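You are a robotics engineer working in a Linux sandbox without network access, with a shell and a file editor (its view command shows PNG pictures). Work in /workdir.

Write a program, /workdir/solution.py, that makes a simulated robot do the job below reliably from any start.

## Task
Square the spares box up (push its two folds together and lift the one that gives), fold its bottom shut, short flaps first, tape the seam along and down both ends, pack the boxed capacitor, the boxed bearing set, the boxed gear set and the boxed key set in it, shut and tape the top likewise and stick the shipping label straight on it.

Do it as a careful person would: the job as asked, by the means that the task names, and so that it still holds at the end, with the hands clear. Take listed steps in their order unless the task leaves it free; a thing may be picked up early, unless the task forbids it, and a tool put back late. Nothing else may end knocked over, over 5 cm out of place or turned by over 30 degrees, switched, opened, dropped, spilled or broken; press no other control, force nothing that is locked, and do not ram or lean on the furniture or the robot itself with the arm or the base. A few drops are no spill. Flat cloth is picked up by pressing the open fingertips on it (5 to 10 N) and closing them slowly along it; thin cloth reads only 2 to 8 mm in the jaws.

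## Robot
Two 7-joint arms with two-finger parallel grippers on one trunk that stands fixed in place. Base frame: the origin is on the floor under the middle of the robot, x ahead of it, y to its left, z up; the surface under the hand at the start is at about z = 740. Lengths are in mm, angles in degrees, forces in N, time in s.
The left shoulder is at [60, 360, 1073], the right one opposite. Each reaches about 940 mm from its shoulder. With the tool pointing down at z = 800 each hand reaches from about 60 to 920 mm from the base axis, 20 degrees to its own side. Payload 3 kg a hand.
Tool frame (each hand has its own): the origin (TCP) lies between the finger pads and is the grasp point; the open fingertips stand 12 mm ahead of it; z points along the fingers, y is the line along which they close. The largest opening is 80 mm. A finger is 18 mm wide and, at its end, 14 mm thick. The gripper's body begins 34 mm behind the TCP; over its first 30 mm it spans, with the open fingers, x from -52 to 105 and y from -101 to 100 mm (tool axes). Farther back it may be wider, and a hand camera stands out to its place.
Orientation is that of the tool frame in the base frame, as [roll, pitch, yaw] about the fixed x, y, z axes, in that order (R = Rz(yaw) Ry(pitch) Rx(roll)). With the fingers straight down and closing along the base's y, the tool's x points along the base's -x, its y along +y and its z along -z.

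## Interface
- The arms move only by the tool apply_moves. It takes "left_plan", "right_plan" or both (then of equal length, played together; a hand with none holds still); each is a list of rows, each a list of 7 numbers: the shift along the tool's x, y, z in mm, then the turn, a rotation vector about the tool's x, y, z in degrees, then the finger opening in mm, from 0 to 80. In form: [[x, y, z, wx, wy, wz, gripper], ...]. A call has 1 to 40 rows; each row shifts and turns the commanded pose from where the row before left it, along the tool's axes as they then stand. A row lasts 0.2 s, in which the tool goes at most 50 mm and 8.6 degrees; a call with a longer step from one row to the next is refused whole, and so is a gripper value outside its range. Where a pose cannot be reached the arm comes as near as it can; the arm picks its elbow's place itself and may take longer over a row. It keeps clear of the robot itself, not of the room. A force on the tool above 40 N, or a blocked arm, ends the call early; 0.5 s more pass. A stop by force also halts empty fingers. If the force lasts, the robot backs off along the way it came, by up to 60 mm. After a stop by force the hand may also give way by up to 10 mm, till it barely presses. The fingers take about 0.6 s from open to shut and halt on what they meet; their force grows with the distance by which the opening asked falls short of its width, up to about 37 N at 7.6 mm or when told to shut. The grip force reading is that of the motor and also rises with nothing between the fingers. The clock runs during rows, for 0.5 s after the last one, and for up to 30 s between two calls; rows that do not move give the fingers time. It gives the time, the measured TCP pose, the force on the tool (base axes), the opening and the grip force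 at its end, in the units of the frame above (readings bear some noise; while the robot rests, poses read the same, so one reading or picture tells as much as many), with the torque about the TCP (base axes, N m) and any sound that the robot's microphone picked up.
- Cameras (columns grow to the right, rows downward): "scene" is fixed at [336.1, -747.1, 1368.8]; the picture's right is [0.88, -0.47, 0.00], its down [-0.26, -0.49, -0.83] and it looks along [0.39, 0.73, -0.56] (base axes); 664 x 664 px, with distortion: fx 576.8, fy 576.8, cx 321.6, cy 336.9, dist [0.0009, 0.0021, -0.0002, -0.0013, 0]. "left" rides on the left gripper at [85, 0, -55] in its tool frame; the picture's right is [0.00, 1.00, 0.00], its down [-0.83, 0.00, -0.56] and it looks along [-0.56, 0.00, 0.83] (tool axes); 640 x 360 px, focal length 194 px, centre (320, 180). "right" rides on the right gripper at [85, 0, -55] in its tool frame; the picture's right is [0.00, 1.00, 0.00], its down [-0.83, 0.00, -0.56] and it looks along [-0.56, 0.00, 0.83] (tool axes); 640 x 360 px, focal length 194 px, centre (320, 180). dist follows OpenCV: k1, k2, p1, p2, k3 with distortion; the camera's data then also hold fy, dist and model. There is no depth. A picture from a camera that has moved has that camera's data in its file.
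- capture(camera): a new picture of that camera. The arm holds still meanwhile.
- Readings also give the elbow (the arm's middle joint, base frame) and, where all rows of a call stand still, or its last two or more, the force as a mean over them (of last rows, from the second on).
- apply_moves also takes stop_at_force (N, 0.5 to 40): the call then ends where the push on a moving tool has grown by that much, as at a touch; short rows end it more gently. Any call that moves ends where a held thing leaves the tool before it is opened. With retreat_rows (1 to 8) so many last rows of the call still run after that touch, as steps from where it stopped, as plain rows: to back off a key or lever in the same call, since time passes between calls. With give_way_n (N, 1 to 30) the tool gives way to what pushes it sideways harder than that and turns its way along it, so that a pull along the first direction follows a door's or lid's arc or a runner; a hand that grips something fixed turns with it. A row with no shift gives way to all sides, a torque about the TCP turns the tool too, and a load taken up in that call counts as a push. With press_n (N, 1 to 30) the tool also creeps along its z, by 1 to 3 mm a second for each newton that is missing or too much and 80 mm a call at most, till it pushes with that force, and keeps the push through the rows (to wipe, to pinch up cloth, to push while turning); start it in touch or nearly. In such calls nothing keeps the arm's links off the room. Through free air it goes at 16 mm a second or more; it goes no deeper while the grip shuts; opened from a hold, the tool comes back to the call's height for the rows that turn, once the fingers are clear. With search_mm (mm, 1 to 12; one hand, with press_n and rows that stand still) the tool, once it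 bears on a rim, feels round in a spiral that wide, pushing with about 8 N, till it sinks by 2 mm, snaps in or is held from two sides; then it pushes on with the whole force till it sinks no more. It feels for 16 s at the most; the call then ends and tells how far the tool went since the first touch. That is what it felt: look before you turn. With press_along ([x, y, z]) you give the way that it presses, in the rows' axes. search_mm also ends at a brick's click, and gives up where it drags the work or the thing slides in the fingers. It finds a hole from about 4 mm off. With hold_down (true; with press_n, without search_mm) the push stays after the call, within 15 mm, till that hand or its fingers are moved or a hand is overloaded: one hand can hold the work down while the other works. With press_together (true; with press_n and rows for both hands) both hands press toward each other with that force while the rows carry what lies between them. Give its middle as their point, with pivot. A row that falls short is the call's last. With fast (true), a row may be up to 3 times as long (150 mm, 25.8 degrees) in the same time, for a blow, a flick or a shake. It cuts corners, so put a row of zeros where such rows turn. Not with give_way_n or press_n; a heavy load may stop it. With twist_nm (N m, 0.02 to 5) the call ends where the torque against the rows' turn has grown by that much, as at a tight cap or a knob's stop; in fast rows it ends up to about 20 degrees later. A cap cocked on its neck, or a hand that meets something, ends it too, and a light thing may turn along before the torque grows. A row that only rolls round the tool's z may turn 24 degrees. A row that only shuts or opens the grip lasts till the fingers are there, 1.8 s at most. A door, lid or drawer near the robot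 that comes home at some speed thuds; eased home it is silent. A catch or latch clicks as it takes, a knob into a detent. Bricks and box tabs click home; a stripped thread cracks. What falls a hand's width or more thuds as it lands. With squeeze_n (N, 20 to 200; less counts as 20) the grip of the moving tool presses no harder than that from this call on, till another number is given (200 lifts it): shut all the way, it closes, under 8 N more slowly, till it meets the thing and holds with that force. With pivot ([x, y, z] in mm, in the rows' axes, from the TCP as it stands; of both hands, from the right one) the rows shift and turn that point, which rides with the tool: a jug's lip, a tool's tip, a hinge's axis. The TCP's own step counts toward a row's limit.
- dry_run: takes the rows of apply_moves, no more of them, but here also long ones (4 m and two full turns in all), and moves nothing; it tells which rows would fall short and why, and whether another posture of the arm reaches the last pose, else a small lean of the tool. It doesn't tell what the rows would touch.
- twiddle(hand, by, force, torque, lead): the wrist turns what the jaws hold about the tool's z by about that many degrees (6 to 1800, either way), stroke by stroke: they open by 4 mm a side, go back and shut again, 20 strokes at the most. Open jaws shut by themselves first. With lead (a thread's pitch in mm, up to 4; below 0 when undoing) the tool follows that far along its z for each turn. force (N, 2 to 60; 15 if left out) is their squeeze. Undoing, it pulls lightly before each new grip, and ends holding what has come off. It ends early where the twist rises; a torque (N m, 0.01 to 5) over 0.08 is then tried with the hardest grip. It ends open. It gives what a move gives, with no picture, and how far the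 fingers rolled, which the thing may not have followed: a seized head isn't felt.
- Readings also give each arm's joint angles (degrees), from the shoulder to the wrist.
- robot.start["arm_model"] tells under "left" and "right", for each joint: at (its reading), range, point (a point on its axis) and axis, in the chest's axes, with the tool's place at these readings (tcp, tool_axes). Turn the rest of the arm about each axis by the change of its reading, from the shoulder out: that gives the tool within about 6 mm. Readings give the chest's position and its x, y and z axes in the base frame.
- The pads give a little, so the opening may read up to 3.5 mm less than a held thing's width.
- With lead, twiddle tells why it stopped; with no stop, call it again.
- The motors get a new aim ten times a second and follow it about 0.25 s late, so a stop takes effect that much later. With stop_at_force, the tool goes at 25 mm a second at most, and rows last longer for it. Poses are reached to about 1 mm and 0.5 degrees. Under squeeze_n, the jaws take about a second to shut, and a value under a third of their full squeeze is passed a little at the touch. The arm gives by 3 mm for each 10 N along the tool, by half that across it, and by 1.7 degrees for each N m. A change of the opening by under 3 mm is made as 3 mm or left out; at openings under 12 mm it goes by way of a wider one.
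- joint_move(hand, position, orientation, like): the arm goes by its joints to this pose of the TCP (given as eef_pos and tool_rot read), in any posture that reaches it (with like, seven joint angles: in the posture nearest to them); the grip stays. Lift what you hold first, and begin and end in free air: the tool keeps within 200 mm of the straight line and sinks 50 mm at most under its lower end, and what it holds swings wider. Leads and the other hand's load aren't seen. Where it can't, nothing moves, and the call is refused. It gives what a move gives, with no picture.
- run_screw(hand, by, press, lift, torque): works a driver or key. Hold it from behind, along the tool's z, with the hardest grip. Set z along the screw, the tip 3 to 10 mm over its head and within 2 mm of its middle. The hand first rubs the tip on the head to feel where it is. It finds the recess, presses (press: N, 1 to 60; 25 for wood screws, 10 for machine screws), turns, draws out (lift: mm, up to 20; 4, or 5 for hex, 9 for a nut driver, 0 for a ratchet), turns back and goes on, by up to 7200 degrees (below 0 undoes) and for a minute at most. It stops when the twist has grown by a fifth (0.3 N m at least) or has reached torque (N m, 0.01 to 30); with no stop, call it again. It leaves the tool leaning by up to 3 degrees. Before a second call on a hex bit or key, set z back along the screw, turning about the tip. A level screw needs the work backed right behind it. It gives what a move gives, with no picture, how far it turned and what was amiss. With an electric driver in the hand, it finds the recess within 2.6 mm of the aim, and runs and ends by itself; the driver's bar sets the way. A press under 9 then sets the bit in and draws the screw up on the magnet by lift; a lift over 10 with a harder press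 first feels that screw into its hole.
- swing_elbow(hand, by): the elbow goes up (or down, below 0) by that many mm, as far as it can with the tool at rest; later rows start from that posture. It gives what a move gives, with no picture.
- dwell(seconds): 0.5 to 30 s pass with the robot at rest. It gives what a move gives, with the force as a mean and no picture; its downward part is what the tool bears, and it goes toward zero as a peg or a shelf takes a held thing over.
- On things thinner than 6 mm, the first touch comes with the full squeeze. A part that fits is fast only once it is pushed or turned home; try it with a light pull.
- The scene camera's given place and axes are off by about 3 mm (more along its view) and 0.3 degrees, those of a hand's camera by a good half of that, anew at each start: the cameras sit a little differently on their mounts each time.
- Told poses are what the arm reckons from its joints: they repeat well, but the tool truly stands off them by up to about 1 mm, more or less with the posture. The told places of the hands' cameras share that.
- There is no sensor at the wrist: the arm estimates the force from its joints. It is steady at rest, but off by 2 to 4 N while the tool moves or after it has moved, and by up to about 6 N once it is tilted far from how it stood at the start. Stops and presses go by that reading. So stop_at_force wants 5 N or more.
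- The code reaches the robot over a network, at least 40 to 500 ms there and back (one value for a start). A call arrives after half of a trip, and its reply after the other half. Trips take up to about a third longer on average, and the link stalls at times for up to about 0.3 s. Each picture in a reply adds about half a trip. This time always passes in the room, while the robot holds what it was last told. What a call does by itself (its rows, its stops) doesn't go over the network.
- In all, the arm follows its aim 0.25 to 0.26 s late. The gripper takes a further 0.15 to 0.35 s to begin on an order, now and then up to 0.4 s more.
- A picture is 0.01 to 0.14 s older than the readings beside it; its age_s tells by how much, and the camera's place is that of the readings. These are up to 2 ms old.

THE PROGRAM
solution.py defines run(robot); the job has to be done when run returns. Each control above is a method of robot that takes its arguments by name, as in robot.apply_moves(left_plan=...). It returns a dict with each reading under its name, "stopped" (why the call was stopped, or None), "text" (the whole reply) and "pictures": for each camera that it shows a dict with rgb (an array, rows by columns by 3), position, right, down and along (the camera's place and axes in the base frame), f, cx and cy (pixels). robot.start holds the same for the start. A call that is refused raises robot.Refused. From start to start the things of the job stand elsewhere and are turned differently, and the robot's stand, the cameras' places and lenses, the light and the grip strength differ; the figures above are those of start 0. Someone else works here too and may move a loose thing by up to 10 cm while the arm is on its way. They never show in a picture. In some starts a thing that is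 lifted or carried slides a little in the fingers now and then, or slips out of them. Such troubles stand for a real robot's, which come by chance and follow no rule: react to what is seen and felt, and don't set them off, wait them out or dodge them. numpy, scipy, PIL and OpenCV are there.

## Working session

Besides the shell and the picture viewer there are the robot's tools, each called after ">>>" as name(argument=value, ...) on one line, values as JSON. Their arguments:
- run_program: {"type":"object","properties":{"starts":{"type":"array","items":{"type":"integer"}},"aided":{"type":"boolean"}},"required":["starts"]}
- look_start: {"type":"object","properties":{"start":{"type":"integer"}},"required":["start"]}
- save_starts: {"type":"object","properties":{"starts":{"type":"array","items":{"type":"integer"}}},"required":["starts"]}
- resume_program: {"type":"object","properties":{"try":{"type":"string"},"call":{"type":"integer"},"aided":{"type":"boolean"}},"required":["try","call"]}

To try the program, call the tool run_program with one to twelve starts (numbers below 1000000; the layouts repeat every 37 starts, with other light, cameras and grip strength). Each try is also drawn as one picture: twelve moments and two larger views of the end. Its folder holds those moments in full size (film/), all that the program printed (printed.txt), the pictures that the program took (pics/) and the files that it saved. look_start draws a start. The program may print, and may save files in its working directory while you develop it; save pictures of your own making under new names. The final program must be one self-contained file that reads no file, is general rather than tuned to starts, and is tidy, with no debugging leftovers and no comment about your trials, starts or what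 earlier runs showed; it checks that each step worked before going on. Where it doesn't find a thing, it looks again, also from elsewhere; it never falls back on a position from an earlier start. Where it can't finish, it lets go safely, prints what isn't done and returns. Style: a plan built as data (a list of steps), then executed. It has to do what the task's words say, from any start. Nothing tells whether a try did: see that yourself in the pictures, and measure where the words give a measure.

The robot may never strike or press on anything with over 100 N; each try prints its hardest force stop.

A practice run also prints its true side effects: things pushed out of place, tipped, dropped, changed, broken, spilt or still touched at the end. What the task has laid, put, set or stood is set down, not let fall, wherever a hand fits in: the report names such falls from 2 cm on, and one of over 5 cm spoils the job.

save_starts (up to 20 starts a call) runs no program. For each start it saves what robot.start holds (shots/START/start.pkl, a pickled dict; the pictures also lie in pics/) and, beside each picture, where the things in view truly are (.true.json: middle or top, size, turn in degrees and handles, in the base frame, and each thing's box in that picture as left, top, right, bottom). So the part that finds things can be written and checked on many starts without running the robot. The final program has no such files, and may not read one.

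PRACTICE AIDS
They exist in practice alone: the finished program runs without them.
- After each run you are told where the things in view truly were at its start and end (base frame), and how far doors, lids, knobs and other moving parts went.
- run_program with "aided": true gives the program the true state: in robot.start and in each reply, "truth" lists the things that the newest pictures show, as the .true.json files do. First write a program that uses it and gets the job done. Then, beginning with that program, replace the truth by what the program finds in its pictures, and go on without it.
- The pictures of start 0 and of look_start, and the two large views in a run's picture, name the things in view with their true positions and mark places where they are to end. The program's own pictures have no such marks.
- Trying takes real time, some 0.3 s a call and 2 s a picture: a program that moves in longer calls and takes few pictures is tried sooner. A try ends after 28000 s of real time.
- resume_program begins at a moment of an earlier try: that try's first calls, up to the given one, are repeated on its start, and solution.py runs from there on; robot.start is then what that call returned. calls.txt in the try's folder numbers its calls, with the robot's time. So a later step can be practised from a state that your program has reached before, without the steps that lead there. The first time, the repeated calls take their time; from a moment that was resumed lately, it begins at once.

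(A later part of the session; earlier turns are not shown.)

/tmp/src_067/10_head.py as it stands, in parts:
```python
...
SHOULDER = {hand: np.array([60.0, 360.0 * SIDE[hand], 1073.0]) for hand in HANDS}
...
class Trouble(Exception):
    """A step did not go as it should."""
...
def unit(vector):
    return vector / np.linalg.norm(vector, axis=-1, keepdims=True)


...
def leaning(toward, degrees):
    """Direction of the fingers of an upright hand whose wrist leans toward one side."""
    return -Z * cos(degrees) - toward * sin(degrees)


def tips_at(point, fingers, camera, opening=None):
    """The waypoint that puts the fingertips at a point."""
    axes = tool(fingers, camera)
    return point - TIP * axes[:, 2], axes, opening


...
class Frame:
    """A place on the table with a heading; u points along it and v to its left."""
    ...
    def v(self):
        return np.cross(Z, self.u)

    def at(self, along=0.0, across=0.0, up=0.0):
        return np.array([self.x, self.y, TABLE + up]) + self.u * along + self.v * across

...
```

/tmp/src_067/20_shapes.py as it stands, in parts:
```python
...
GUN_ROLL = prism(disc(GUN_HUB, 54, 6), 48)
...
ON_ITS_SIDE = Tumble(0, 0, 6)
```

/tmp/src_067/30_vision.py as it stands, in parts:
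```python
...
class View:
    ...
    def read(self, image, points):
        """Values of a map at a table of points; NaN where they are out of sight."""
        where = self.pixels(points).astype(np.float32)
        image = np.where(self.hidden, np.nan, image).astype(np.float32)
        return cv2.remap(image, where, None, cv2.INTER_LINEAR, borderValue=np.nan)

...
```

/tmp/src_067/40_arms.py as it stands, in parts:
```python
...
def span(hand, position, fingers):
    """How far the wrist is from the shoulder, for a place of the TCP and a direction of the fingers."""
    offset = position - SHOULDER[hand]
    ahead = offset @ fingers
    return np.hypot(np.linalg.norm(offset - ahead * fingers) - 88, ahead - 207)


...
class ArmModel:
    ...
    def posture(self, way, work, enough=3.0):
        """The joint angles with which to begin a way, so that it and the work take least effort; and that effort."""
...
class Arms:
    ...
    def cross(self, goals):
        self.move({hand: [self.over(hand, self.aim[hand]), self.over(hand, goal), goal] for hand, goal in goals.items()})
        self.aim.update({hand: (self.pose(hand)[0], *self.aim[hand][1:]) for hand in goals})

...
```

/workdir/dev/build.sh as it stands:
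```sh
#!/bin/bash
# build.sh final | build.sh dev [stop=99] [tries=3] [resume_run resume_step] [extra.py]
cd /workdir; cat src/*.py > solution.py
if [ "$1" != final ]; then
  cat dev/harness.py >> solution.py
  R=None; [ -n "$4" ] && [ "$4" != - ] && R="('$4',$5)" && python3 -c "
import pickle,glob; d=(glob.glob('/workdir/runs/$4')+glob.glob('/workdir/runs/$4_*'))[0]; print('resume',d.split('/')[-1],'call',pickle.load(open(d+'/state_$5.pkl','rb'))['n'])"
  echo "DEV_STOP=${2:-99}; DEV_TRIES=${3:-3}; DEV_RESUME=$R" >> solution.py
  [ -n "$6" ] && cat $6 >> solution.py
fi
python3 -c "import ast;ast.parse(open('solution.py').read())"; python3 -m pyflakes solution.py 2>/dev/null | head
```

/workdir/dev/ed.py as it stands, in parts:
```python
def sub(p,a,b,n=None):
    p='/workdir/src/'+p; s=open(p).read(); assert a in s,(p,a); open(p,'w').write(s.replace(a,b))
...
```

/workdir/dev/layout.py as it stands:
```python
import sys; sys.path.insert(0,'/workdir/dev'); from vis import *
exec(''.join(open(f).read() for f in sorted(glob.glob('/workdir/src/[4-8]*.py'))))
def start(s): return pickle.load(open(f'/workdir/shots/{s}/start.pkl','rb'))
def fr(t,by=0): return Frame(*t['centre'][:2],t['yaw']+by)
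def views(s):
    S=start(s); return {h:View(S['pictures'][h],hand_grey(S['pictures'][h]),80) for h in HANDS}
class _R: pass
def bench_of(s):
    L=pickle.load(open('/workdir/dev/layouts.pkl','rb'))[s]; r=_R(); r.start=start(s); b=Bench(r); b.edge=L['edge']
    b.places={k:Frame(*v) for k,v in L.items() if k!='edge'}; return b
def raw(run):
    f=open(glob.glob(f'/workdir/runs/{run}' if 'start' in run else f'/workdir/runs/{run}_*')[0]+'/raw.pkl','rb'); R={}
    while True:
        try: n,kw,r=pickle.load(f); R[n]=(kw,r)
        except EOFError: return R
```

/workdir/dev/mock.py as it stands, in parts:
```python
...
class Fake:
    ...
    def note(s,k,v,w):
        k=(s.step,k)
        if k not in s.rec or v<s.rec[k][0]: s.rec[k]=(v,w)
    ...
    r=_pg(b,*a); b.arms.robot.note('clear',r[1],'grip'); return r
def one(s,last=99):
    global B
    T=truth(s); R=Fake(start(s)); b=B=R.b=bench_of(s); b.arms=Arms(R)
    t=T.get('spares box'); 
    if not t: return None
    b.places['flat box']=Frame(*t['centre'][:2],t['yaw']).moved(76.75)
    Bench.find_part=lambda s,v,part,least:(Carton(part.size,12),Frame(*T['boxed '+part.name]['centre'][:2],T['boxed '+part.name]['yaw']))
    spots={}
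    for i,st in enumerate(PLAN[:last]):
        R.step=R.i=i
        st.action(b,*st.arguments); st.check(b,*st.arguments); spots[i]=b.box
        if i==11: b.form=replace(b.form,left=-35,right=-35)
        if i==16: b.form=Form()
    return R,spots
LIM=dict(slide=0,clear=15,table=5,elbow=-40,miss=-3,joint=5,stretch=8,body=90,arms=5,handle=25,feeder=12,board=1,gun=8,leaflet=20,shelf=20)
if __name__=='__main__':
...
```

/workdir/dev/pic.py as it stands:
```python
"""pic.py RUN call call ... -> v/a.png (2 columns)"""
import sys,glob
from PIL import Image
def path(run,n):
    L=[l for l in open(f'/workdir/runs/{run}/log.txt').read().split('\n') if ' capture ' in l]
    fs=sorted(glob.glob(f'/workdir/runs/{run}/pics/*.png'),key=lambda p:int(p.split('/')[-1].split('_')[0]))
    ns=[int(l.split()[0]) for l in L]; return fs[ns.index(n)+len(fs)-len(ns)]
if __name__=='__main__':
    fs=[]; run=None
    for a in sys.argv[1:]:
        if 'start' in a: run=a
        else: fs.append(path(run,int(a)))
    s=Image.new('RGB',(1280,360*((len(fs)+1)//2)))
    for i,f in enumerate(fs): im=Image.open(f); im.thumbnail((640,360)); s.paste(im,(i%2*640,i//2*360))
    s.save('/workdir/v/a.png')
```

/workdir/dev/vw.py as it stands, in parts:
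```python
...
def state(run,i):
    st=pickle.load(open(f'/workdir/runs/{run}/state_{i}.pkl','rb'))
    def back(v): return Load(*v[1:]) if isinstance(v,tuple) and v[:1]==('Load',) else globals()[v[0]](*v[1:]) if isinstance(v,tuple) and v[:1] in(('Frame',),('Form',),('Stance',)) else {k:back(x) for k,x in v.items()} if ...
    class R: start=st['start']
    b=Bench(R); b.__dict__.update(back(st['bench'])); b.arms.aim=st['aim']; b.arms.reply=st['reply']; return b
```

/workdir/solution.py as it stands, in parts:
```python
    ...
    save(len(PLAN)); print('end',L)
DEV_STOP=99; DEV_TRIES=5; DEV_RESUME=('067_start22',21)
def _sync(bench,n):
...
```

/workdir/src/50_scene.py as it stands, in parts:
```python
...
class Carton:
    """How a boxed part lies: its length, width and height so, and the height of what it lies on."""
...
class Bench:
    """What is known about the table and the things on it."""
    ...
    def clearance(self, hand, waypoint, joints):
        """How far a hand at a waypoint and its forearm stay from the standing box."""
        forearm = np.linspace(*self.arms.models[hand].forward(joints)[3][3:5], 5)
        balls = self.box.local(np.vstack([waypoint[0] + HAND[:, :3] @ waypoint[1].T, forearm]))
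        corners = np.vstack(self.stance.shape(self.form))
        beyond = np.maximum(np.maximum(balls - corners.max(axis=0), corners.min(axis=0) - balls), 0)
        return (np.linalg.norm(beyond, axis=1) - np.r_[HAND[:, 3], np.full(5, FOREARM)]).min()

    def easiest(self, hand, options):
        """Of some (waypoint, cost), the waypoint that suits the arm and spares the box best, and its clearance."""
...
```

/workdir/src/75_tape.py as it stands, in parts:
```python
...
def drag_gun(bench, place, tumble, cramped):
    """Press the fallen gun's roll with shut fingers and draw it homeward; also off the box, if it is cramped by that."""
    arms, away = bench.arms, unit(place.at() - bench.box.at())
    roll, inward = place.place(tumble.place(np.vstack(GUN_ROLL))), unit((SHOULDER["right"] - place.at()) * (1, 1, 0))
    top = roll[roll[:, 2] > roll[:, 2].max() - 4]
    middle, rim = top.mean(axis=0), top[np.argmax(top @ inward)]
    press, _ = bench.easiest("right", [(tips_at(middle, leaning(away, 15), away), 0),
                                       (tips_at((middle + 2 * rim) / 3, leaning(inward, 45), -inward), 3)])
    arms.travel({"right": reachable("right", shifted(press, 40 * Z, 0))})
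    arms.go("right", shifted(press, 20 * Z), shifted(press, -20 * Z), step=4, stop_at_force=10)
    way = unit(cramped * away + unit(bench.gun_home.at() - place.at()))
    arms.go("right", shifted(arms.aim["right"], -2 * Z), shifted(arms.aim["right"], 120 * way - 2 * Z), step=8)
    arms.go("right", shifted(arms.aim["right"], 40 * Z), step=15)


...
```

```bash
cd /workdir && grep -n "est \|true" runs/068*/printed.txt | head -5; cat > /tmp/t.py <<'E'
exec(open('/workdir/dev/vw.py').read())
np.set_printoptions(precision=0,suppress=True)
b=state('067_start22',21); print(b.box,b.form,b.places)
import re,glob
L=[l for l in open(glob.glob('/workdir/runs/068*/printed.txt')[0]) if 'est' in l][0]; v=[float(x) for x in re.findall(r'-?\d+\.?\d*',L.split('est')[1])[:6]]
place,tumble=Frame(*v[:3]),ON_ITS_SIDE
away = unit(place.at() - b.box.at())
roll, inward = place.place(tumble.place(np.vstack(GUN_ROLL))), unit((SHOULDER["right"] - place.at()) * (1, 1, 0))
top = roll[roll[:, 2] > roll[:, 2].max() - 4]
middle, rim = top.mean(axis=0), top[np.argmax(top @ inward)]
for lean in (15,25,35,45):
  for cam in (-inward,inward,np.cross(Z,inward),-np.cross(Z,inward)):
    w=tips_at((middle + 2 * rim) / 3, leaning(inward, lean), cam)
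    q,e=b.arms.models['right'].posture([w],[w],np.inf); print(lean,cam.round(1).tolist(),q,round(e),round(b.clearance('right',w,q)),round(span('right',w[0],w[1][:,2])))
E
python3 /tmp/t.py
```

```text
1:  @448 est [929. -27. 227.] [0 0 6] [997.1  85.1 769. ] true [[1000.0, 87.0, 769.0]] -134.0 0
3:  @475 est [929. -27. 227.] [0 0 6] [997.5  85.3 769. ] true [[1000.0, 87.0, 769.0]] -134.0 0
5:  @503 est [929. -27. 227.] [0 0 6] [997.6  85.2 769. ] true [[1000.0, 87.0, 769.0]] -134.0 0
Frame(x=np.float64(603.6887884696439), y=np.float64(-41.45906131028354), yaw=np.float64(4.415360868267433)) Form(corner=np.float64(91.10538207992488), short=np.float64(85.0), right=np.float64(57.215585631089645), left=np.float64(53.03448429683884)) {'flat box': Frame(x=np.float64(590.570808789292), y=np.float64(-163.8439637838298), yaw=np.float64(-90.1309282185468)), 'picking board': Frame(x=np.float64(667.0), y=np.float64(224.0), yaw=np.float64(1.156239362677853)), 'tape gun': Frame(x=np.float64(635.4716225349863), y=np.float64(-540.8028405092653), yaw=np.float64(0.2866262301031319)), 'label': Frame(x=np.float64(849.0), y=np.float64(-398.0), yaw=np.float64(0.0))}
15 [0.9, 0.4, -0.0] [  17.   79.    9.   33.  -11.   53. -178.] 1042 43 759
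15 [-0.9, -0.4, 0.0] [23. 74. -4. 42.  5. 49. -2.] 1040 43 759
15 [0.4, -0.9, 0.0] [ 17.  79.   9.  33. -11.  53. -88.] 1042 43 759
15 [-0.4, 0.9, -0.0] [23. 74. -4. 42.  5. 49. 88.] 1040 43 759
25 [0.9, 0.4, -0.0] [  16.   79.   10.   38.  -12.   39. -177.] 1014 14 732
25 [-0.9, -0.4, 0.0] [20. 88.  3. 21. -3. 46.  0.] 1016 14 732
25 [0.4, -0.9, 0.0] [ 17.  79.   9.  38. -12.  39. -87.] 1014 14 732
25 [-0.4, 0.9, -0.0] [21. 87. -3. 22.  4. 46. 89.] 1017 14 732
35 [0.9, 0.4, -0.0] [  16.   80.   10.   42.  -16.   24. -174.] 6 -19 713
35 [-0.9, -0.4, 0.0] [ 17.  80.   8.  42. -12.  24.   4.] 6 -19 713
35 [0.4, -0.9, 0.0] [ 17.  79.   8.  42. -12.  24. -86.] 5 -20 713
35 [-0.4, 0.9, -0.0] [20. 79.  1. 42. -1. 24. 90.] 6 -21 713
45 [0.9, 0.4, -0.0] [  15.   78.    8.   51.  -20.    7. -168.] 3 -30 703
45 [-0.9, -0.4, 0.0] [ 17.  78.   6.  51. -15.   7.   9.] 2 -34 703
45 [0.4, -0.9, 0.0] [ 17.  78.   6.  51. -15.   7. -81.] 2 -34 703
45 [-0.4, 0.9, -0.0] [21. 77.  0. 51.  1.  6. 89.] 3 -49 703
```

```bash
cd /workdir && PYTHONPATH=dev python3 - <<'E'
from ed import *
sub('75_tape.py','''    press, _ = bench.easiest("right", [(tips_at(middle, leaning(away, 15), away), 0),
                                       (tips_at((middle + 2 * rim) / 3, leaning(inward, 45), -inward), 3)])
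''','''    press, clearance = bench.easiest("right", [(tips_at(middle, leaning(away, 15), away), 0)] + [
        (tips_at((middle + 2 * rim) / 3, leaning(inward, lean), -inward), 3) for lean in (25, 35, 45)])
    if clearance < -15:
        raise Trouble("the box bars the way to the tape gun")
''')
E
python3 - <<'E'
s=open('/workdir/dev/mock.py').read()
s=s.replace("""    Bench.find_part=lambda s,v,part,least:(Carton(part.size,12),Frame(*T['boxed '+part.name]['centre'][:2],T['boxed '+part.name]['yaw']))""","""    Bench.find_part=lambda s,v,part,least:(Carton(part.size,12),Frame(*T['boxed '+part.name]['centre'][:2],T['boxed '+part.name]['yaw']))
    global crowding
    def crowding(bench,grip,c=_crowding):
        r=c(bench,grip)
        if sys._getframe(1).f_code.co_name=='take_part': R.note('crowd',-r,'take')
        return r""").replace("def one(s,last=99):","_crowding=crowding\ndef one(s,last=99):").replace("LIM=dict(","LIM=dict(crowd=-0.01,")
open('/workdir/dev/mock.py','w').write(s)
E
time OMP_NUM_THREADS=1 python3 dev/mock.py 2>&1 | cut -c1-170
```

```text
board 1 l:open_box n1 0@21
body 2 l:swing<travel n1 60@23
body 2 l:travel<stand_box n1 83@3
clear 12 grip n3 -8@14 1@14 12@33
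feeder 10 r:turn_over n1 3@13
gun 1 r:open_box hand n3 0@13 3@18 5@34
gun 10 r:turn_over hand n1 8@18
joint 8 r:near_end<tape_seam q4 n1 4@18
shelf 8 r:bring_gun<tape_seam n4 -4@13 11@9 11@21 17@34
shelf 21 r:bring_gun<tape_seam n1 -2@13
stretch 12 l:take<take_part n1 5@14
stretch 24 l:lay_label<stick_label n1 5@31
real	3m25.906s
user	6m39.691s
sys	0m0.133s
```

```bash
cd /workdir && grep -n "bars the way" src/75_tape.py && time GF=20 OMP_NUM_THREADS=1 python3 dev/mock.py 2>&1 | cut -c1-170
```

```text
74:        raise Trouble("the box bars the way to the tape gun")
board 1 l:open_box n1 0@21
body 2 l:swing<travel n1 60@23
body 2 l:travel<stand_box n1 83@3
clear 12 grip n3 -8@14 1@14 12@33
feeder 10 r:turn_over n1 3@13
gun 1 r:open_box hand n3 0@13 3@18 5@34
gun 10 r:turn_over hand n1 8@18
joint 8 r:near_end<tape_seam q4 n3 0@18 4@0 4@13
joint 8 r:near_end<tape_seam q5 n2 1@5 1@9
joint 21 r:near_end<tape_seam q5 n1 2@7
shelf 8 r:bring_gun<tape_seam n2 -4@13 11@21
shelf 21 r:bring_gun<tape_seam n1 3@13
stretch 12 l:take<take_part n1 5@14
stretch 24 l:lay_label<stick_label n1 5@31
real	3m20.787s
user	6m29.282s
sys	0m0.187s
```

```bash
cd /workdir && dev/build.sh dev 99 5 && rm -rf /tmp/src_069 && cp -r src /tmp/src_069 && tail -2 solution.py
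```

```text
    save(len(PLAN)); print('end',L)
DEV_STOP=99; DEV_TRIES=5; DEV_RESUME=None
```

>>> run_program(starts=[0,19,22,26,27,29,30,32,33,34,36,6], aided=true)

```text
start 0: the program crashed; ended at 510 s after 224 calls; force stops 0; side effects: none; picture: runs/069_start0/film.png
truly, at the start (base frame, mm): spares box middle [595.0, -113.0, 742.0], turned 119.0 degrees; boxed capacitor middle [606.0, 237.0, 767.0], turned -20.0 degrees; spares box inside top [634.0, -92.0, 818.0], turned 119.0 degrees; boxed bearing set middle [702.0, 201.0, 766.0], turned -15.0 degrees; boxed gear set middle [640.0, 336.0, 769.0], turned -25.0 degrees; boxed key set middle [739.0, 310.0, 765.0], turned -9.0 degrees; shipping label middle [811.0, -333.0, 815.0], turned -80.0 degrees; picking board middle [671.0, 274.0, 746.0], turned -18.0 degrees; spares box left top flap middle [537.0, -185.0, 748.0], turned to 0.0 degrees (shut 90.0, open 0.0); spares box left wall middle [612.0, -144.0, 748.0], turned to 2.0 degrees (shut 90.0, open 0.0); spares box back bottom flap middle [601.0, 61.0, 751.0], turned to 0.0 degrees (shut 90.0, open 0.0); spares box front top flap middle [517.0, -156.0, 742.0], turned to 0.0 degrees (shut 90.0, open 0.0); spares box right wall middle [506.0, 49.0, 744.0], turned to 2.0 degrees (shut 90.0, open 0.0); spares box back wall middle [523.0, 18.0, 751.0], turned to 178.0 degrees (shut 90.0, open 0.0); spares box left bottom flap middle [686.0, -103.0, 748.0], turned to 0.0 degrees (shut 90.0, open 0.0); spares box front bottom flap middle [673.0, -71.0, 742.0], turned to 0.0 degrees (shut 90.0, open 0.0)
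truly, at the end (base frame, mm): spares box middle [520.0, -97.0, 792.0], turned 150.0 degrees; boxed capacitor middle [596.0, -12.0, 761.0], turned 57.0 degrees; spares box inside top [559.0, -31.0, 748.0], turned 150.0 degrees; boxed bearing set middle [702.0, 201.0, 766.0], turned -15.0 degrees; boxed gear set middle [640.0, 336.0, 769.0], turned -25.0 degrees; boxed key set middle [739.0, 310.0, 765.0], turned -9.0 degrees; shipping label middle [811.0, -333.0, 815.0], turned -80.0 degrees; spares box front top flap middle [510.0, -114.0, 875.0], turned to -32.1 degrees (shut 90.0, open 0.0); spares box back top flap middle [609.0, 52.0, 875.0], turned to -32.2 degrees (shut 90.0, open 0.0); spares box right top flap middle [463.0, 25.0, 877.0], turned to 0.6 degrees (shut 90.0, open 0.0); spares box left top flap middle [656.0, -88.0, 877.0], turned to 0.0 degrees (shut 90.0, open 0.0); spares box back wall middle [599.0, 35.0, 792.0], turned to 89.6 degrees (shut 90.0, open 0.0); spares box right wall middle [463.0, 26.0, 792.0], turned to 90.4 degrees (shut 90.0, open 0.0); spares box left wall middle [656.0, -88.0, 792.0], turned to 90.4 degrees (shut 90.0, open 0.0); spares box right bottom flap middle [496.0, 6.0, 746.0], turned to 89.9 degrees (shut 90.0, open 0.0); spares box front bottom flap middle [539.0, -64.0, 742.0], turned to 90.1 degrees (shut 90.0, open 0.0)
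truly, parts that move: spares box left top flap turns from 90 (shut) to 0 (open) degrees: 0 at the start, 0 to 0 on the way, 0 at the end; spares box left wall turns from 90 (shut) to 0 (open) degrees: 2 at the start, 2 to 134.9 on the way, 90.4 at the end; spares box back bottom flap turns from 90 (shut) to 0 (open) degrees: 0 at the start, -9.4 to 90.3 on the way, 90.2 at the end; spares box front top flap turns from 90 (shut) to 0 (open) degrees: 0 at the start, -61.2 to 7.7 on the way, -32.1 at the end; spares box right wall turns from 90 (shut) to 0 (open) degrees: 2 at the start, 2 to 134.9 on the way, 90.4 at the end; spares box back wall turns from 90 (shut) to 0 (open) degrees: 178 at the start, 45.1 to 178 on the way, 89.6 at the end; spares box left bottom flap turns from 90 (shut) to 0 (open) degrees: 0 at the start, -2.5 to 114.5 on the way, 89.9 at the end; spares box front bottom flap turns from 90 (shut) to 0 (open) degrees: 0 at the start, -0.3 to 90.3 on the way, 90.1 at the end
Traceback (most recent call last):
  File "solution.py", line 2031, in run
    save(i)
    ~~~~^^^
  File "solution.py", line 2028, in save
    def save(i): _pk.dump(dict(n=_ROBOT.n,start=dict(_ROBOT.start),aim=bench.arms.aim,reply=dict(bench.arms.reply),bench=flat({k:v for k,v in bench.__dict__.items() if k not in("arms","views")})),open(f'state_{i}.pkl','wb'))
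                 ~~~~~~~~^^^^^^^^^^^^^^^^^^^^^^^^^^^^^^^^^^^^^^^^^^^^^^^^^^^^^^^^^^^^^^^^^^^^^^^^^^^^^^^^^^^^^^^^^^^^^^^^^^^^^^^^^^^^^^^^^^^^^^^^^^^^^^^^^^^^^^^^^^^^^^^^^^^^^^^^^^^^^^^^^^^^^^^^^^^^^^^^^^^^^^^^^^^^^^^^^^^^^^^
_pickle.PicklingError: Can't pickle <class '<run_path>.Carton'>: import of module '<run_path>' failed

start 19: the program crashed; ended at 463 s after 210 calls; force stops 0; side effects: none; picture: runs/069_start19/film.png
truly, at the start (base frame, mm): spares box middle [604.0, -53.0, 742.0], turned -108.0 degrees; boxed capacitor middle [739.0, 406.0, 767.0], turned 145.0 degrees; spares box inside top [562.0, -39.0, 818.0], turned -108.0 degrees; boxed bearing set middle [656.0, 464.0, 766.0], turned 150.0 degrees; boxed gear set middle [681.0, 318.0, 769.0], turned 140.0 degrees; boxed key set middle [592.0, 368.0, 765.0], turned 157.0 degrees; shipping label middle [837.0, -269.0, 815.0], turned -90.0 degrees; spares box back wall middle [559.0, -195.0, 751.0], turned to 178.0 degrees (shut 90.0, open 0.0); spares box back bottom flap middle [474.0, -168.0, 751.0], turned to 0.0 degrees (shut 90.0, open 0.0); spares box right wall middle [548.0, -229.0, 744.0], turned to 2.0 degrees (shut 90.0, open 0.0); spares box back top flap middle [643.0, -222.0, 751.0], turned to 0.0 degrees (shut 90.0, open 0.0); picking board middle [667.0, 386.0, 746.0], turned 148.0 degrees; spares box right bottom flap middle [467.0, -203.0, 744.0], turned to -0.0 degrees (shut 90.0, open 0.0); spares box left wall middle [615.0, -19.0, 748.0], turned to 2.0 degrees (shut 90.0, open 0.0); spares box right top flap middle [629.0, -255.0, 744.0], turned to -0.0 degrees (shut 90.0, open 0.0); spares box front bottom flap middle [520.0, -26.0, 742.0],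 turned to 0.0 degrees (shut 90.0, open 0.0)
truly, at the end (base frame, mm): spares box middle [521.0, 26.0, 792.0], turned 149.0 degrees; boxed capacitor middle [598.0, 112.0, 761.0], turned -122.0 degrees; spares box inside top [561.0, 91.0, 748.0], turned 149.0 degrees; boxed bearing set middle [656.0, 464.0, 766.0], turned 150.0 degrees; boxed gear set middle [681.0, 318.0, 769.0], turned 140.0 degrees; boxed key set middle [592.0, 368.0, 765.0], turned 157.0 degrees; shipping label middle [837.0, -269.0, 815.0], turned -90.0 degrees; spares box front top flap middle [511.0, 8.0, 876.0], turned to -31.8 degrees (shut 90.0, open 0.0); spares box back top flap middle [610.0, 175.0, 875.0], turned to -32.0 degrees (shut 90.0, open 0.0); spares box right top flap middle [465.0, 150.0, 877.0], turned to -0.0 degrees (shut 90.0, open 0.0); spares box left top flap middle [656.0, 34.0, 877.0], turned to 0.0 degrees (shut 90.0, open 0.0); spares box back wall middle [600.0, 158.0, 792.0], turned to 90.6 degrees (shut 90.0, open 0.0); spares box right wall middle [465.0, 150.0, 792.0], turned to 89.4 degrees (shut 90.0, open 0.0); spares box left wall middle [656.0, 34.0, 792.0], turned to 89.4 degrees (shut 90.0, open 0.0); spares box right bottom flap middle [498.0, 130.0, 746.0], turned to 89.9 degrees (shut 90.0, open 0.0); spares box front bottom flap middle [541.0, 58.0, 742.0], turned to 90.2 degrees (shut 90.0, open 0.0)
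truly, parts that move: spares box back wall turns from 90 (shut) to 0 (open) degrees: 178 at the start, 45.6 to 178 on the way, 90.6 at the end; spares box back bottom flap turns from 90 (shut) to 0 (open) degrees: 0 at the start, -8.6 to 90.3 on the way, 90.2 at the end; spares box right wall turns from 90 (shut) to 0 (open) degrees: 2 at the start, 2 to 134.4 on the way, 89.4 at the end; spares box back top flap turns from 90 (shut) to 0 (open) degrees: 0 at the start, -61.1 to 3.9 on the way, -32 at the end; spares box right bottom flap turns from 90 (shut) to 0 (open) degrees: -0 at the start, -1.6 to 114.8 on the way, 89.9 at the end; spares box left wall turns from 90 (shut) to 0 (open) degrees: 2 at the start, 2 to 134.4 on the way, 89.4 at the end; spares box right top flap turns from 90 (shut) to 0 (open) degrees: -0 at the start, -0 to -0 on the way, -0 at the end; spares box front bottom flap turns from 90 (shut) to 0 (open) degrees: 0 at the start, -1 to 90.3 on the way, 90.2 at the end
Traceback (most recent call last):
  File "solution.py", line 2031, in run
    save(i)
    ~~~~^^^
  File "solution.py", line 2028, in save
    def save(i): _pk.dump(dict(n=_ROBOT.n,start=dict(_ROBOT.start),aim=bench.arms.aim,reply=dict(bench.arms.reply),bench=flat({k:v for k,v in bench.__dict__.items() if k not in("arms","views")})),open(f'state_{i}.pkl','wb'))
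                 ~~~~~~~~^^^^^^^^^^^^^^^^^^^^^^^^^^^^^^^^^^^^^^^^^^^^^^^^^^^^^^^^^^^^^^^^^^^^^^^^^^^^^^^^^^^^^^^^^^^^^^^^^^^^^^^^^^^^^^^^^^^^^^^^^^^^^^^^^^^^^^^^^^^^^^^^^^^^^^^^^^^^^^^^^^^^^^^^^^^^^^^^^^^^^^^^^^^^^^^^^^^^^^^
_pickle.PicklingError: Can't pickle <class '<run_path>.Carton'>: import of module '<run_path>' failed

start 22: the program crashed; ended at 479 s after 216 calls; force stops 0; side effects: none; picture: runs/069_start22/film.png
truly, at the start (base frame, mm): spares box middle [649.0, -137.0, 742.0], turned -106.0 degrees; boxed capacitor middle [719.0, 281.0, 767.0], turned 178.0 degrees; spares box inside top [606.0, -125.0, 818.0], turned -106.0 degrees; boxed bearing set middle [617.0, 285.0, 766.0], turned -177.0 degrees; boxed gear set middle [719.0, 176.0, 769.0], turned 173.0 degrees; boxed key set middle [617.0, 169.0, 765.0], turned -170.0 degrees; shipping label middle [849.0, -395.0, 815.0], turned -90.0 degrees; spares box back bottom flap middle [523.0, -257.0, 751.0], turned to 0.0 degrees (shut 90.0, open 0.0); spares box back wall middle [608.0, -281.0, 751.0], turned to 178.0 degrees (shut 90.0, open 0.0); spares box right bottom flap middle [517.0, -292.0, 744.0], turned to -0.0 degrees (shut 90.0, open 0.0); spares box front bottom flap middle [564.0, -113.0, 742.0], turned to 0.0 degrees (shut 90.0, open 0.0); spares box left bottom flap middle [577.0, -80.0, 748.0], turned to 0.0 degrees (shut 90.0, open 0.0); spares box back top flap middle [694.0, -305.0, 751.0], turned to 0.0 degrees (shut 90.0, open 0.0); spares box left wall middle [659.0, -103.0, 748.0], turned to 2.0 degrees (shut 90.0, open 0.0); picking board middle [670.0, 225.0, 746.0], turned -179.0 degrees; spares box front top flap middle [735.0, -161.0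, 742.0], turned to 0.0 degrees (shut 90.0, open 0.0)
truly, at the end (base frame, mm): spares box middle [534.0, -186.0, 793.0], turned 150.0 degrees; boxed capacitor middle [612.0, -98.0, 761.0], turned -121.0 degrees; spares box inside top [573.0, -120.0, 748.0], turned 150.0 degrees; boxed bearing set middle [617.0, 285.0, 766.0], turned -177.0 degrees; boxed gear set middle [719.0, 176.0, 769.0], turned 173.0 degrees; boxed key set middle [617.0, 169.0, 765.0], turned -170.0 degrees; shipping label middle [849.0, -395.0, 815.0], turned -90.0 degrees; spares box front top flap middle [524.0, -204.0, 876.0], turned to -32.0 degrees (shut 90.0, open 0.0); spares box back top flap middle [623.0, -36.0, 875.0], turned to -32.0 degrees (shut 90.0, open 0.0); spares box right top flap middle [477.0, -63.0, 878.0], turned to -0.0 degrees (shut 90.0, open 0.0); spares box left top flap middle [670.0, -177.0, 878.0], turned to 0.0 degrees (shut 90.0, open 0.0); spares box back wall middle [612.0, -54.0, 792.0], turned to 90.1 degrees (shut 90.0, open 0.0); spares box right wall middle [477.0, -63.0, 793.0], turned to 89.9 degrees (shut 90.0, open 0.0); spares box left wall middle [670.0, -177.0, 793.0], turned to 89.9 degrees (shut 90.0, open 0.0); spares box right bottom flap middle [510.0, -83.0, 746.0], turned to 89.9 degrees (shut 90.0, open 0.0); spares box front bottom flap middle [554.0, -154.0, 742.0], turned to 89.8 degrees (shut 90.0, open 0.0)
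truly, parts that move: spares box back bottom flap turns from 90 (shut) to 0 (open) degrees: 0 at the start, -8.1 to 90.3 on the way, 90.2 at the end; spares box back wall turns from 90 (shut) to 0 (open) degrees: 178 at the start, 45 to 178 on the way, 90.1 at the end; spares box right bottom flap turns from 90 (shut) to 0 (open) degrees: -0 at the start, -1 to 114.6 on the way, 89.9 at the end; spares box front bottom flap turns from 90 (shut) to 0 (open) degrees: 0 at the start, -0.6 to 90.3 on the way, 89.8 at the end; spares box left bottom flap turns from 90 (shut) to 0 (open) degrees: 0 at the start, -2.4 to 114.9 on the way, 89.9 at the end; spares box back top flap turns from 90 (shut) to 0 (open) degrees: 0 at the start, -61.1 to 2.6 on the way, -32 at the end; spares box left wall turns from 90 (shut) to 0 (open) degrees: 2 at the start, 2 to 135 on the way, 89.9 at the end; spares box front top flap turns from 90 (shut) to 0 (open) degrees: 0 at the start, -61.1 to 7.1 on the way, -32 at the end
Traceback (most recent call last):
  File "solution.py", line 2031, in run
    save(i)
    ~~~~^^^
  File "solution.py", line 2028, in save
    def save(i): _pk.dump(dict(n=_ROBOT.n,start=dict(_ROBOT.start),aim=bench.arms.aim,reply=dict(bench.arms.reply),bench=flat({k:v for k,v in bench.__dict__.items() if k not in("arms","views")})),open(f'state_{i}.pkl','wb'))
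                 ~~~~~~~~^^^^^^^^^^^^^^^^^^^^^^^^^^^^^^^^^^^^^^^^^^^^^^^^^^^^^^^^^^^^^^^^^^^^^^^^^^^^^^^^^^^^^^^^^^^^^^^^^^^^^^^^^^^^^^^^^^^^^^^^^^^^^^^^^^^^^^^^^^^^^^^^^^^^^^^^^^^^^^^^^^^^^^^^^^^^^^^^^^^^^^^^^^^^^^^^^^^^^^^
_pickle.PicklingError: Can't pickle <class '<run_path>.Carton'>: import of module '<run_path>' failed

start 26: the program ran to its end; ended at 165 s after 93 calls; force stops 1, the hardest at 40 N; side effects: none; picture: runs/069_start26/film.png
truly, at the start (base frame, mm): spares box middle [578.0, -44.0, 742.0], turned -94.0 degrees; boxed capacitor middle [738.0, 187.0, 767.0], turned 27.0 degrees; spares box inside top [534.0, -40.0, 818.0], turned -94.0 degrees; boxed bearing set middle [829.0, 233.0, 766.0], turned 32.0 degrees; boxed gear set middle [687.0, 279.0, 769.0], turned 22.0 degrees; boxed key set middle [773.0, 334.0, 765.0], turned 39.0 degrees; shipping label middle [817.0, -278.0, 815.0], turned -100.0 degrees; spares box back top flap middle [656.0, -200.0, 751.0], turned to 0.0 degrees (shut 90.0, open 0.0); spares box back wall middle [567.0, -193.0, 751.0], turned to 178.0 degrees (shut 90.0, open 0.0); spares box right top flap middle [650.0, -234.0, 744.0], turned to -0.0 degrees (shut 90.0, open 0.0); spares box right wall middle [565.0, -228.0, 744.0], turned to 2.0 degrees (shut 90.0, open 0.0); spares box right bottom flap middle [480.0, -222.0, 744.0], turned to -0.0 degrees (shut 90.0, open 0.0); spares box back bottom flap middle [479.0, -187.0, 751.0], turned to 0.0 degrees (shut 90.0, open 0.0); red tape gun middle [651.0, -471.0, 769.0], turned -3.0 degrees; label feeder middle [843.0, -282.0, 777.0], turned -100.0 degrees; spares box front top flap middle [667.0, -50.0, 742.0], turned to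 0.0 degrees (shut 90.0, open 0.0)
truly, at the end (base frame, mm): spares box middle [494.0, -47.0, 742.0], turned -89.0 degrees; boxed capacitor middle [738.0, 187.0, 767.0], turned 27.0 degrees; boxed bearing set middle [829.0, 233.0, 766.0], turned 32.0 degrees; boxed gear set middle [687.0, 279.0, 769.0], turned 22.0 degrees; boxed key set middle [773.0, 334.0, 765.0], turned 39.0 degrees; shipping label middle [817.0, -278.0, 815.0], turned -100.0 degrees; spares box back wall middle [494.0, -91.0, 889.0], turned to 107.3 degrees (shut 90.0, open 0.0); spares box back bottom flap middle [405.0, -92.0, 889.0], turned to -0.6 degrees (shut 90.0, open 0.0); spares box back top flap middle [583.0, -91.0, 889.0], turned to 0.2 degrees (shut 90.0, open 0.0); spares box left wall middle [493.0, 42.0, 816.0], turned to 72.7 degrees (shut 90.0, open 0.0); spares box right wall middle [495.0, -181.0, 815.0], turned to 72.7 degrees (shut 90.0, open 0.0); spares box right bottom flap middle [410.0, -182.0, 815.0], turned to 0.2 degrees (shut 90.0, open 0.0); spares box left bottom flap middle [408.0, 41.0, 816.0], turned to 0.2 degrees (shut 90.0, open 0.0); spares box left top flap middle [578.0, 43.0, 816.0], turned to 0.2 degrees (shut 90.0, open 0.0); spares box right top flap middle [580.0, -180.0, 815.0], turned to 0.1 degrees (shut 90.0, open 0.0); spares box front bottom flap middle [405.0, -48.0, 743.0], turned to 1.2 degrees (shut 90.0, open 0.0)
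truly, parts that move: spares box back top flap turns from 90 (shut) to 0 (open) degrees: 0 at the start, 0 to 0.2 on the way, 0.2 at the end; spares box back wall turns from 90 (shut) to 0 (open) degrees: 178 at the start, 50.7 to 178 on the way, 107.3 at the end; spares box right top flap turns from 90 (shut) to 0 (open) degrees: -0 at the start, -0 to 0.1 on the way, 0.1 at the end; spares box right wall turns from 90 (shut) to 0 (open) degrees: 2 at the start, 2 to 129.3 on the way, 72.7 at the end; spares box right bottom flap turns from 90 (shut) to 0 (open) degrees: -0 at the start, -0 to 0.2 on the way, 0.2 at the end; spares box back bottom flap turns from 90 (shut) to 0 (open) degrees: 0 at the start, -9.4 to 0 on the way, -0.6 at the end; spares box front top flap turns from 90 (shut) to 0 (open) degrees: 0 at the start, 0 to 2.7 on the way, 1 at the end; spares box left bottom flap turns from 90 (shut) to 0 (open) degrees: 0 at the start, 0 to 0.2 on the way, 0.2 at the end
push the box open: the left and the right hand stopped (stopped in row 18 (right hand): the force on the tool passed its limit at 40 N (the readings are from after the stop); the commanded pose is now the measured one)
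stand it bottom up: the left hand stopped (out of reach)
stand it bottom up: the box is not where, or not as, it should be
stand it bottom up: the box is not where, or not as, it should be
stand it bottom up: the box is not where, or not as, it should be
stand it bottom up: the left hand does not hold its flap
stand it bottom up: the box is not where, or not as, it should be
stand it bottom up: the box is not where, or not as, it should be
stand it bottom up: the box is not where, or not as, it should be
stand it bottom up: the left hand does not hold its flap
stand it bottom up: the box is not where, or not as, it should be
stand it bottom up: the box is not where, or not as, it should be
stand it bottom up: the box is not where, or not as, it should be
FAILED 2@35 stand it botto t165

start 27: the program crashed; ended at 529 s after 241 calls; force stops 0; side effects: none; picture: runs/069_start27/film.png
truly, at the start (base frame, mm): spares box middle [625.0, -120.0, 742.0], turned -90.0 degrees; boxed capacitor middle [695.0, 265.0, 767.0], turned -65.0 degrees; spares box inside top [580.0, -120.0, 818.0], turned -90.0 degrees; boxed bearing set middle [738.0, 172.0, 766.0], turned -60.0 degrees; boxed gear set middle [789.0, 312.0, 769.0], turned -70.0 degrees; boxed key set middle [841.0, 223.0, 765.0], turned -54.0 degrees; shipping label middle [849.0, -345.0, 815.0], turned -90.0 degrees; picking board middle [767.0, 246.0, 746.0], turned -63.0 degrees; spares box back bottom flap middle [536.0, -270.0, 751.0], turned to 0.0 degrees (shut 90.0, open 0.0); spares box right bottom flap middle [540.0, -305.0, 744.0], turned to -0.0 degrees (shut 90.0, open 0.0); spares box back wall middle [625.0, -270.0, 751.0], turned to 178.0 degrees (shut 90.0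, open 0.0); spares box front bottom flap middle [536.0, -120.0, 742.0], turned to 0.0 degrees (shut 90.0, open 0.0); spares box right wall middle [625.0, -305.0, 744.0], turned to 2.0 degrees (shut 90.0, open 0.0); spares box left bottom flap middle [540.0, -85.0, 748.0], turned to 0.0 degrees (shut 90.0, open 0.0); spares box left wall middle [625.0, -85.0, 748.0], turned to 2.0 degrees (shut 90.0, open 0.0); spares box back top flap middle [714.0, -270.0, 751.0], turned to 0.0 degrees (shut 90.0, open 0.0)
truly, at the end (base frame, mm): spares box middle [550.0, -124.0, 792.0], turned 149.0 degrees; boxed capacitor middle [631.0, -35.0, 761.0], turned 56.0 degrees; spares box inside top [589.0, -58.0, 748.0], turned 149.0 degrees; boxed bearing set middle [738.0, 172.0, 766.0], turned -60.0 degrees; boxed gear set middle [789.0, 312.0, 769.0], turned -70.0 degrees; boxed key set middle [841.0, 223.0, 765.0], turned -54.0 degrees; shipping label middle [849.0, -345.0, 815.0], turned -90.0 degrees; spares box front top flap middle [540.0, -141.0, 876.0], turned to -31.6 degrees (shut 90.0, open 0.0); spares box back top flap middle [639.0, 25.0, 876.0], turned to -31.6 degrees (shut 90.0, open 0.0); spares box right top flap middle [493.0, -1.0, 877.0], turned to 0.0 degrees (shut 90.0, open 0.0); spares box left top flap middle [686.0, -115.0, 877.0], turned to 0.0 degrees (shut 90.0, open 0.0); spares box back wall middle [629.0, 8.0, 792.0], turned to 90.0 degrees (shut 90.0, open 0.0); spares box right wall middle [493.0, -1.0, 792.0], turned to 90.0 degrees (shut 90.0, open 0.0); spares box left wall middle [686.0, -115.0, 792.0], turned to 90.0 degrees (shut 90.0, open 0.0); spares box right bottom flap middle [526.0, -21.0, 746.0], turned to 89.9 degrees (shut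 90.0, open 0.0); spares box front bottom flap middle [570.0, -91.0, 742.0], turned to 90.2 degrees (shut 90.0, open 0.0)
truly, parts that move: spares box back bottom flap turns from 90 (shut) to 0 (open) degrees: 0 at the start, -10 to 90.3 on the way, 90.2 at the end; spares box right bottom flap turns from 90 (shut) to 0 (open) degrees: -0 at the start, -0.7 to 114.8 on the way, 89.9 at the end; spares box back wall turns from 90 (shut) to 0 (open) degrees: 178 at the start, 45.1 to 178 on the way, 90 at the end; spares box front bottom flap turns from 90 (shut) to 0 (open) degrees: 0 at the start, -0.5 to 90.3 on the way, 90.2 at the end; spares box right wall turns from 90 (shut) to 0 (open) degrees: 2 at the start, 2 to 134.9 on the way, 90 at the end; spares box left bottom flap turns from 90 (shut) to 0 (open) degrees: 0 at the start, -1.7 to 114.9 on the way, 89.9 at the end; spares box left wall turns from 90 (shut) to 0 (open) degrees: 2 at the start, 2 to 134.9 on the way, 90 at the end; spares box back top flap turns from 90 (shut) to 0 (open) degrees: 0 at the start, -60.4 to 3.6 on the way, -31.6 at the end
pack the capacitor: the hand missed the capacitor
Traceback (most recent call last):
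  File "solution.py", line 2031, in run
    save(i)
    ~~~~^^^
  File "solution.py", line 2028, in save
    def save(i): _pk.dump(dict(n=_ROBOT.n,start=dict(_ROBOT.start),aim=bench.arms.aim,reply=dict(bench.arms.reply),bench=flat({k:v for k,v in bench.__dict__.items() if k not in("arms","views")})),open(f'state_{i}.pkl','wb'))
                 ~~~~~~~~^^^^^^^^^^^^^^^^^^^^^^^^^^^^^^^^^^^^^^^^^^^^^^^^^^^^^^^^^^^^^^^^^^^^^^^^^^^^^^^^^^^^^^^^^^^^^^^^^^^^^^^^^^^^^^^^^^^^^^^^^^^^^^^^^^^^^^^^^^^^^^^^^^^^^^^^^^^^^^^^^^^^^^^^^^^^^^^^^^^^^^^^^^^^^^^^^^^^^^^
_pickle.PicklingError: Can't pickle <class '<run_path>.Carton'>: import of module '<run_path>' failed

start 29: the program crashed; ended at 487 s after 216 calls; force stops 0; side effects: none; picture: runs/069_start29/film.png
truly, at the start (base frame, mm): spares box middle [574.0, -10.0, 742.0], turned -98.0 degrees; boxed capacitor middle [738.0, 399.0, 767.0], turned -154.0 degrees; spares box inside top [530.0, -3.0, 818.0], turned -98.0 degrees; boxed bearing set middle [646.0, 355.0, 766.0], turned -149.0 degrees; boxed gear set middle [787.0, 306.0, 769.0], turned -159.0 degrees; boxed key set middle [700.0, 253.0, 765.0], turned -143.0 degrees; shipping label middle [859.0, -299.0, 815.0], turned -82.0 degrees; spares box back top flap middle [641.0, -171.0, 751.0], turned to 0.0 degrees (shut 90.0, open 0.0); spares box right top flap middle [632.0, -205.0, 744.0], turned to -0.0 degrees (shut 90.0, open 0.0); spares box back wall middle [553.0, -158.0, 751.0], turned to 178.0 degrees (shut 90.0, open 0.0); spares box front top flap middle [662.0, -22.0, 742.0], turned to 0.0 degrees (shut 90.0, open 0.0); spares box right wall middle [548.0, -193.0, 744.0], turned to 2.0 degrees (shut 90.0, open 0.0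); spares box left top flap middle [663.0, 13.0, 748.0], turned to 0.0 degrees (shut 90.0, open 0.0); spares box left wall middle [579.0, 25.0, 748.0], turned to 2.0 degrees (shut 90.0, open 0.0); spares box back bottom flap middle [465.0, -146.0, 751.0], turned to 0.0 degrees (shut 90.0, open 0.0); spares box right bottom flap middle [464.0, -181.0, 744.0], turned to -0.0 degrees (shut 90.0, open 0.0)
truly, at the end (base frame, mm): spares box middle [551.0, -66.0, 792.0], turned 150.0 degrees; boxed capacitor middle [630.0, 20.0, 761.0], turned -122.0 degrees; spares box inside top [590.0, 0.0, 748.0], turned 150.0 degrees; boxed bearing set middle [646.0, 355.0, 766.0], turned -149.0 degrees; boxed gear set middle [787.0, 306.0, 769.0], turned -159.0 degrees; boxed key set middle [700.0, 253.0, 765.0], turned -143.0 degrees; shipping label middle [859.0, -299.0, 815.0], turned -82.0 degrees; spares box front top flap middle [540.0, -83.0, 875.0], turned to -32.1 degrees (shut 90.0, open 0.0); spares box back top flap middle [638.0, 84.0, 875.0], turned to -31.9 degrees (shut 90.0, open 0.0); spares box right top flap middle [493.0, 57.0, 877.0], turned to 0.2 degrees (shut 90.0, open 0.0); spares box left top flap middle [686.0, -56.0, 877.0], turned to -0.0 degrees (shut 90.0, open 0.0); spares box back wall middle [628.0, 67.0, 792.0], turned to 90.3 degrees (shut 90.0, open 0.0); spares box right wall middle [493.0, 57.0, 792.0], turned to 89.7 degrees (shut 90.0, open 0.0); spares box left wall middle [686.0, -56.0, 792.0], turned to 89.7 degrees (shut 90.0, open 0.0); spares box right bottom flap middle [526.0, 38.0, 746.0], turned to 89.9 degrees (shut 90.0, open 0.0); spares box front bottom flap middle [570.0, -33.0, 742.0], turned to 90.1 degrees (shut 90.0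, open 0.0)
truly, parts that move: spares box back top flap turns from 90 (shut) to 0 (open) degrees: 0 at the start, -60.9 to 4.8 on the way, -31.9 at the end; spares box right top flap turns from 90 (shut) to 0 (open) degrees: -0 at the start, -0 to 0.3 on the way, 0.2 at the end; spares box back wall turns from 90 (shut) to 0 (open) degrees: 178 at the start, 45.9 to 178 on the way, 90.3 at the end; spares box front top flap turns from 90 (shut) to 0 (open) degrees: 0 at the start, -61.3 to 5.2 on the way, -32.1 at the end; spares box right wall turns from 90 (shut) to 0 (open) degrees: 2 at the start, 2 to 134.1 on the way, 89.7 at the end; spares box left top flap turns from 90 (shut) to 0 (open) degrees: 0 at the start, 0 to 0 on the way, -0 at the end; spares box left wall turns from 90 (shut) to 0 (open) degrees: 2 at the start, 2 to 134.1 on the way, 89.7 at the end; spares box back bottom flap turns from 90 (shut) to 0 (open) degrees: 0 at the start, -9.9 to 90.3 on the way, 90.2 at the end
Traceback (most recent call last):
  File "solution.py", line 2031, in run
    save(i)
    ~~~~^^^
  File "solution.py", line 2028, in save
    def save(i): _pk.dump(dict(n=_ROBOT.n,start=dict(_ROBOT.start),aim=bench.arms.aim,reply=dict(bench.arms.reply),bench=flat({k:v for k,v in bench.__dict__.items() if k not in("arms","views")})),open(f'state_{i}.pkl','wb'))
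                 ~~~~~~~~^^^^^^^^^^^^^^^^^^^^^^^^^^^^^^^^^^^^^^^^^^^^^^^^^^^^^^^^^^^^^^^^^^^^^^^^^^^^^^^^^^^^^^^^^^^^^^^^^^^^^^^^^^^^^^^^^^^^^^^^^^^^^^^^^^^^^^^^^^^^^^^^^^^^^^^^^^^^^^^^^^^^^^^^^^^^^^^^^^^^^^^^^^^^^^^^^^^^^^^
_pickle.PicklingError: Can't pickle <class '<run_path>.Carton'>: import of module '<run_path>' failed

start 30: the program crashed; ended at 471 s after 217 calls; force stops 0; side effects: none; picture: runs/069_start30/film.png
truly, at the start (base frame, mm): spares box middle [655.0, -4.0, 742.0], turned -73.0 degrees; boxed capacitor middle [592.0, 302.0, 767.0], turned -22.0 degrees; spares box inside top [612.0, -16.0, 818.0], turned -73.0 degrees; boxed bearing set middle [687.0, 264.0, 766.0], turned -16.0 degrees; boxed gear set middle [628.0, 401.0, 769.0], turned -27.0 degrees; boxed key set middle [726.0, 372.0, 765.0], turned -10.0 degrees; shipping label middle [910.0, -238.0, 815.0], turned -88.0 degrees; spares box front bottom flap middle [569.0, -29.0, 742.0], turned to 0.0 degrees (shut 90.0, open 0.0); spares box back bottom flap middle [613.0, -173.0, 751.0], turned to 0.0 degrees (shut 90.0, open 0.0); spares box left bottom flap middle [563.0, 6.0, 748.0], turned to 0.0 degrees (shut 90.0, open 0.0); spares box right bottom flap middle [627.0, -205.0, 744.0], turned to -0.0 degrees (shut 90.0, open 0.0); picking board middle [657.0, 338.0, 746.0], turned -19.0 degrees; spares box back wall middle [698.0, -147.0, 751.0], turned to 178.0 degrees (shut 90.0, open 0.0); spares box left wall middle [644.0, 30.0, 748.0], turned to 2.0 degrees (shut 90.0, open 0.0); spares box right wall middle [708.0, -181.0, 744.0], turned to 2.0 degrees (shut 90.0, open 0.0); spares box left top flap middle [726.0, 55.0, 748.0], turned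 to 0.0 degrees (shut 90.0, open 0.0)
truly, at the end (base frame, mm): spares box middle [601.0, -67.0, 792.0], turned 149.0 degrees; boxed capacitor middle [679.0, 19.0, 761.0], turned 58.0 degrees; spares box inside top [641.0, -1.0, 748.0], turned 149.0 degrees; boxed bearing set middle [687.0, 264.0, 766.0], turned -16.0 degrees; boxed gear set middle [628.0, 401.0, 769.0], turned -27.0 degrees; boxed key set middle [726.0, 372.0, 765.0], turned -10.0 degrees; shipping label middle [910.0, -238.0, 815.0], turned -88.0 degrees; spares box front top flap middle [591.0, -84.0, 876.0], turned to -31.5 degrees (shut 90.0, open 0.0); spares box back top flap middle [690.0, 82.0, 876.0], turned to -31.6 degrees (shut 90.0, open 0.0); spares box right top flap middle [544.0, 56.0, 877.0], turned to 0.0 degrees (shut 90.0, open 0.0); spares box left top flap middle [737.0, -58.0, 877.0], turned to 0.0 degrees (shut 90.0, open 0.0); spares box back wall middle [680.0, 65.0, 792.0], turned to 90.2 degrees (shut 90.0, open 0.0); spares box right wall middle [545.0, 56.0, 792.0], turned to 89.8 degrees (shut 90.0, open 0.0); spares box left wall middle [737.0, -58.0, 792.0], turned to 89.8 degrees (shut 90.0, open 0.0); spares box right bottom flap middle [577.0, 37.0, 746.0], turned to 89.9 degrees (shut 90.0, open 0.0); spares box front bottom flap middle [621.0, -34.0, 742.0], turned to 90.2 degrees (shut 90.0, open 0.0)
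truly, parts that move: spares box front bottom flap turns from 90 (shut) to 0 (open) degrees: 0 at the start, -0.6 to 90.3 on the way, 90.2 at the end; spares box back bottom flap turns from 90 (shut) to 0 (open) degrees: 0 at the start, -9.1 to 90.3 on the way, 90.2 at the end; spares box left bottom flap turns from 90 (shut) to 0 (open) degrees: 0 at the start, -2.4 to 114.6 on the way, 89.9 at the end; spares box right bottom flap turns from 90 (shut) to 0 (open) degrees: -0 at the start, -1.1 to 114.7 on the way, 89.9 at the end; spares box back wall turns from 90 (shut) to 0 (open) degrees: 178 at the start, 45.3 to 178 on the way, 90.2 at the end; spares box left wall turns from 90 (shut) to 0 (open) degrees: 2 at the start, 2 to 134.7 on the way, 89.8 at the end; spares box right wall turns from 90 (shut) to 0 (open) degrees: 2 at the start, 2 to 134.7 on the way, 89.8 at the end; spares box left top flap turns from 90 (shut) to 0 (open) degrees: 0 at the start, 0 to 0 on the way, 0 at the end
Traceback (most recent call last):
  File "solution.py", line 2031, in run
    save(i)
    ~~~~^^^
  File "solution.py", line 2028, in save
    def save(i): _pk.dump(dict(n=_ROBOT.n,start=dict(_ROBOT.start),aim=bench.arms.aim,reply=dict(bench.arms.reply),bench=flat({k:v for k,v in bench.__dict__.items() if k not in("arms","views")})),open(f'state_{i}.pkl','wb'))
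                 ~~~~~~~~^^^^^^^^^^^^^^^^^^^^^^^^^^^^^^^^^^^^^^^^^^^^^^^^^^^^^^^^^^^^^^^^^^^^^^^^^^^^^^^^^^^^^^^^^^^^^^^^^^^^^^^^^^^^^^^^^^^^^^^^^^^^^^^^^^^^^^^^^^^^^^^^^^^^^^^^^^^^^^^^^^^^^^^^^^^^^^^^^^^^^^^^^^^^^^^^^^^^^^^
_pickle.PicklingError: Can't pickle <class '<run_path>.Carton'>: import of module '<run_path>' failed

start 32: the program ran to its end; ended at 373 s after 172 calls; force stops 0; side effects: none; picture: runs/069_start32/film.png
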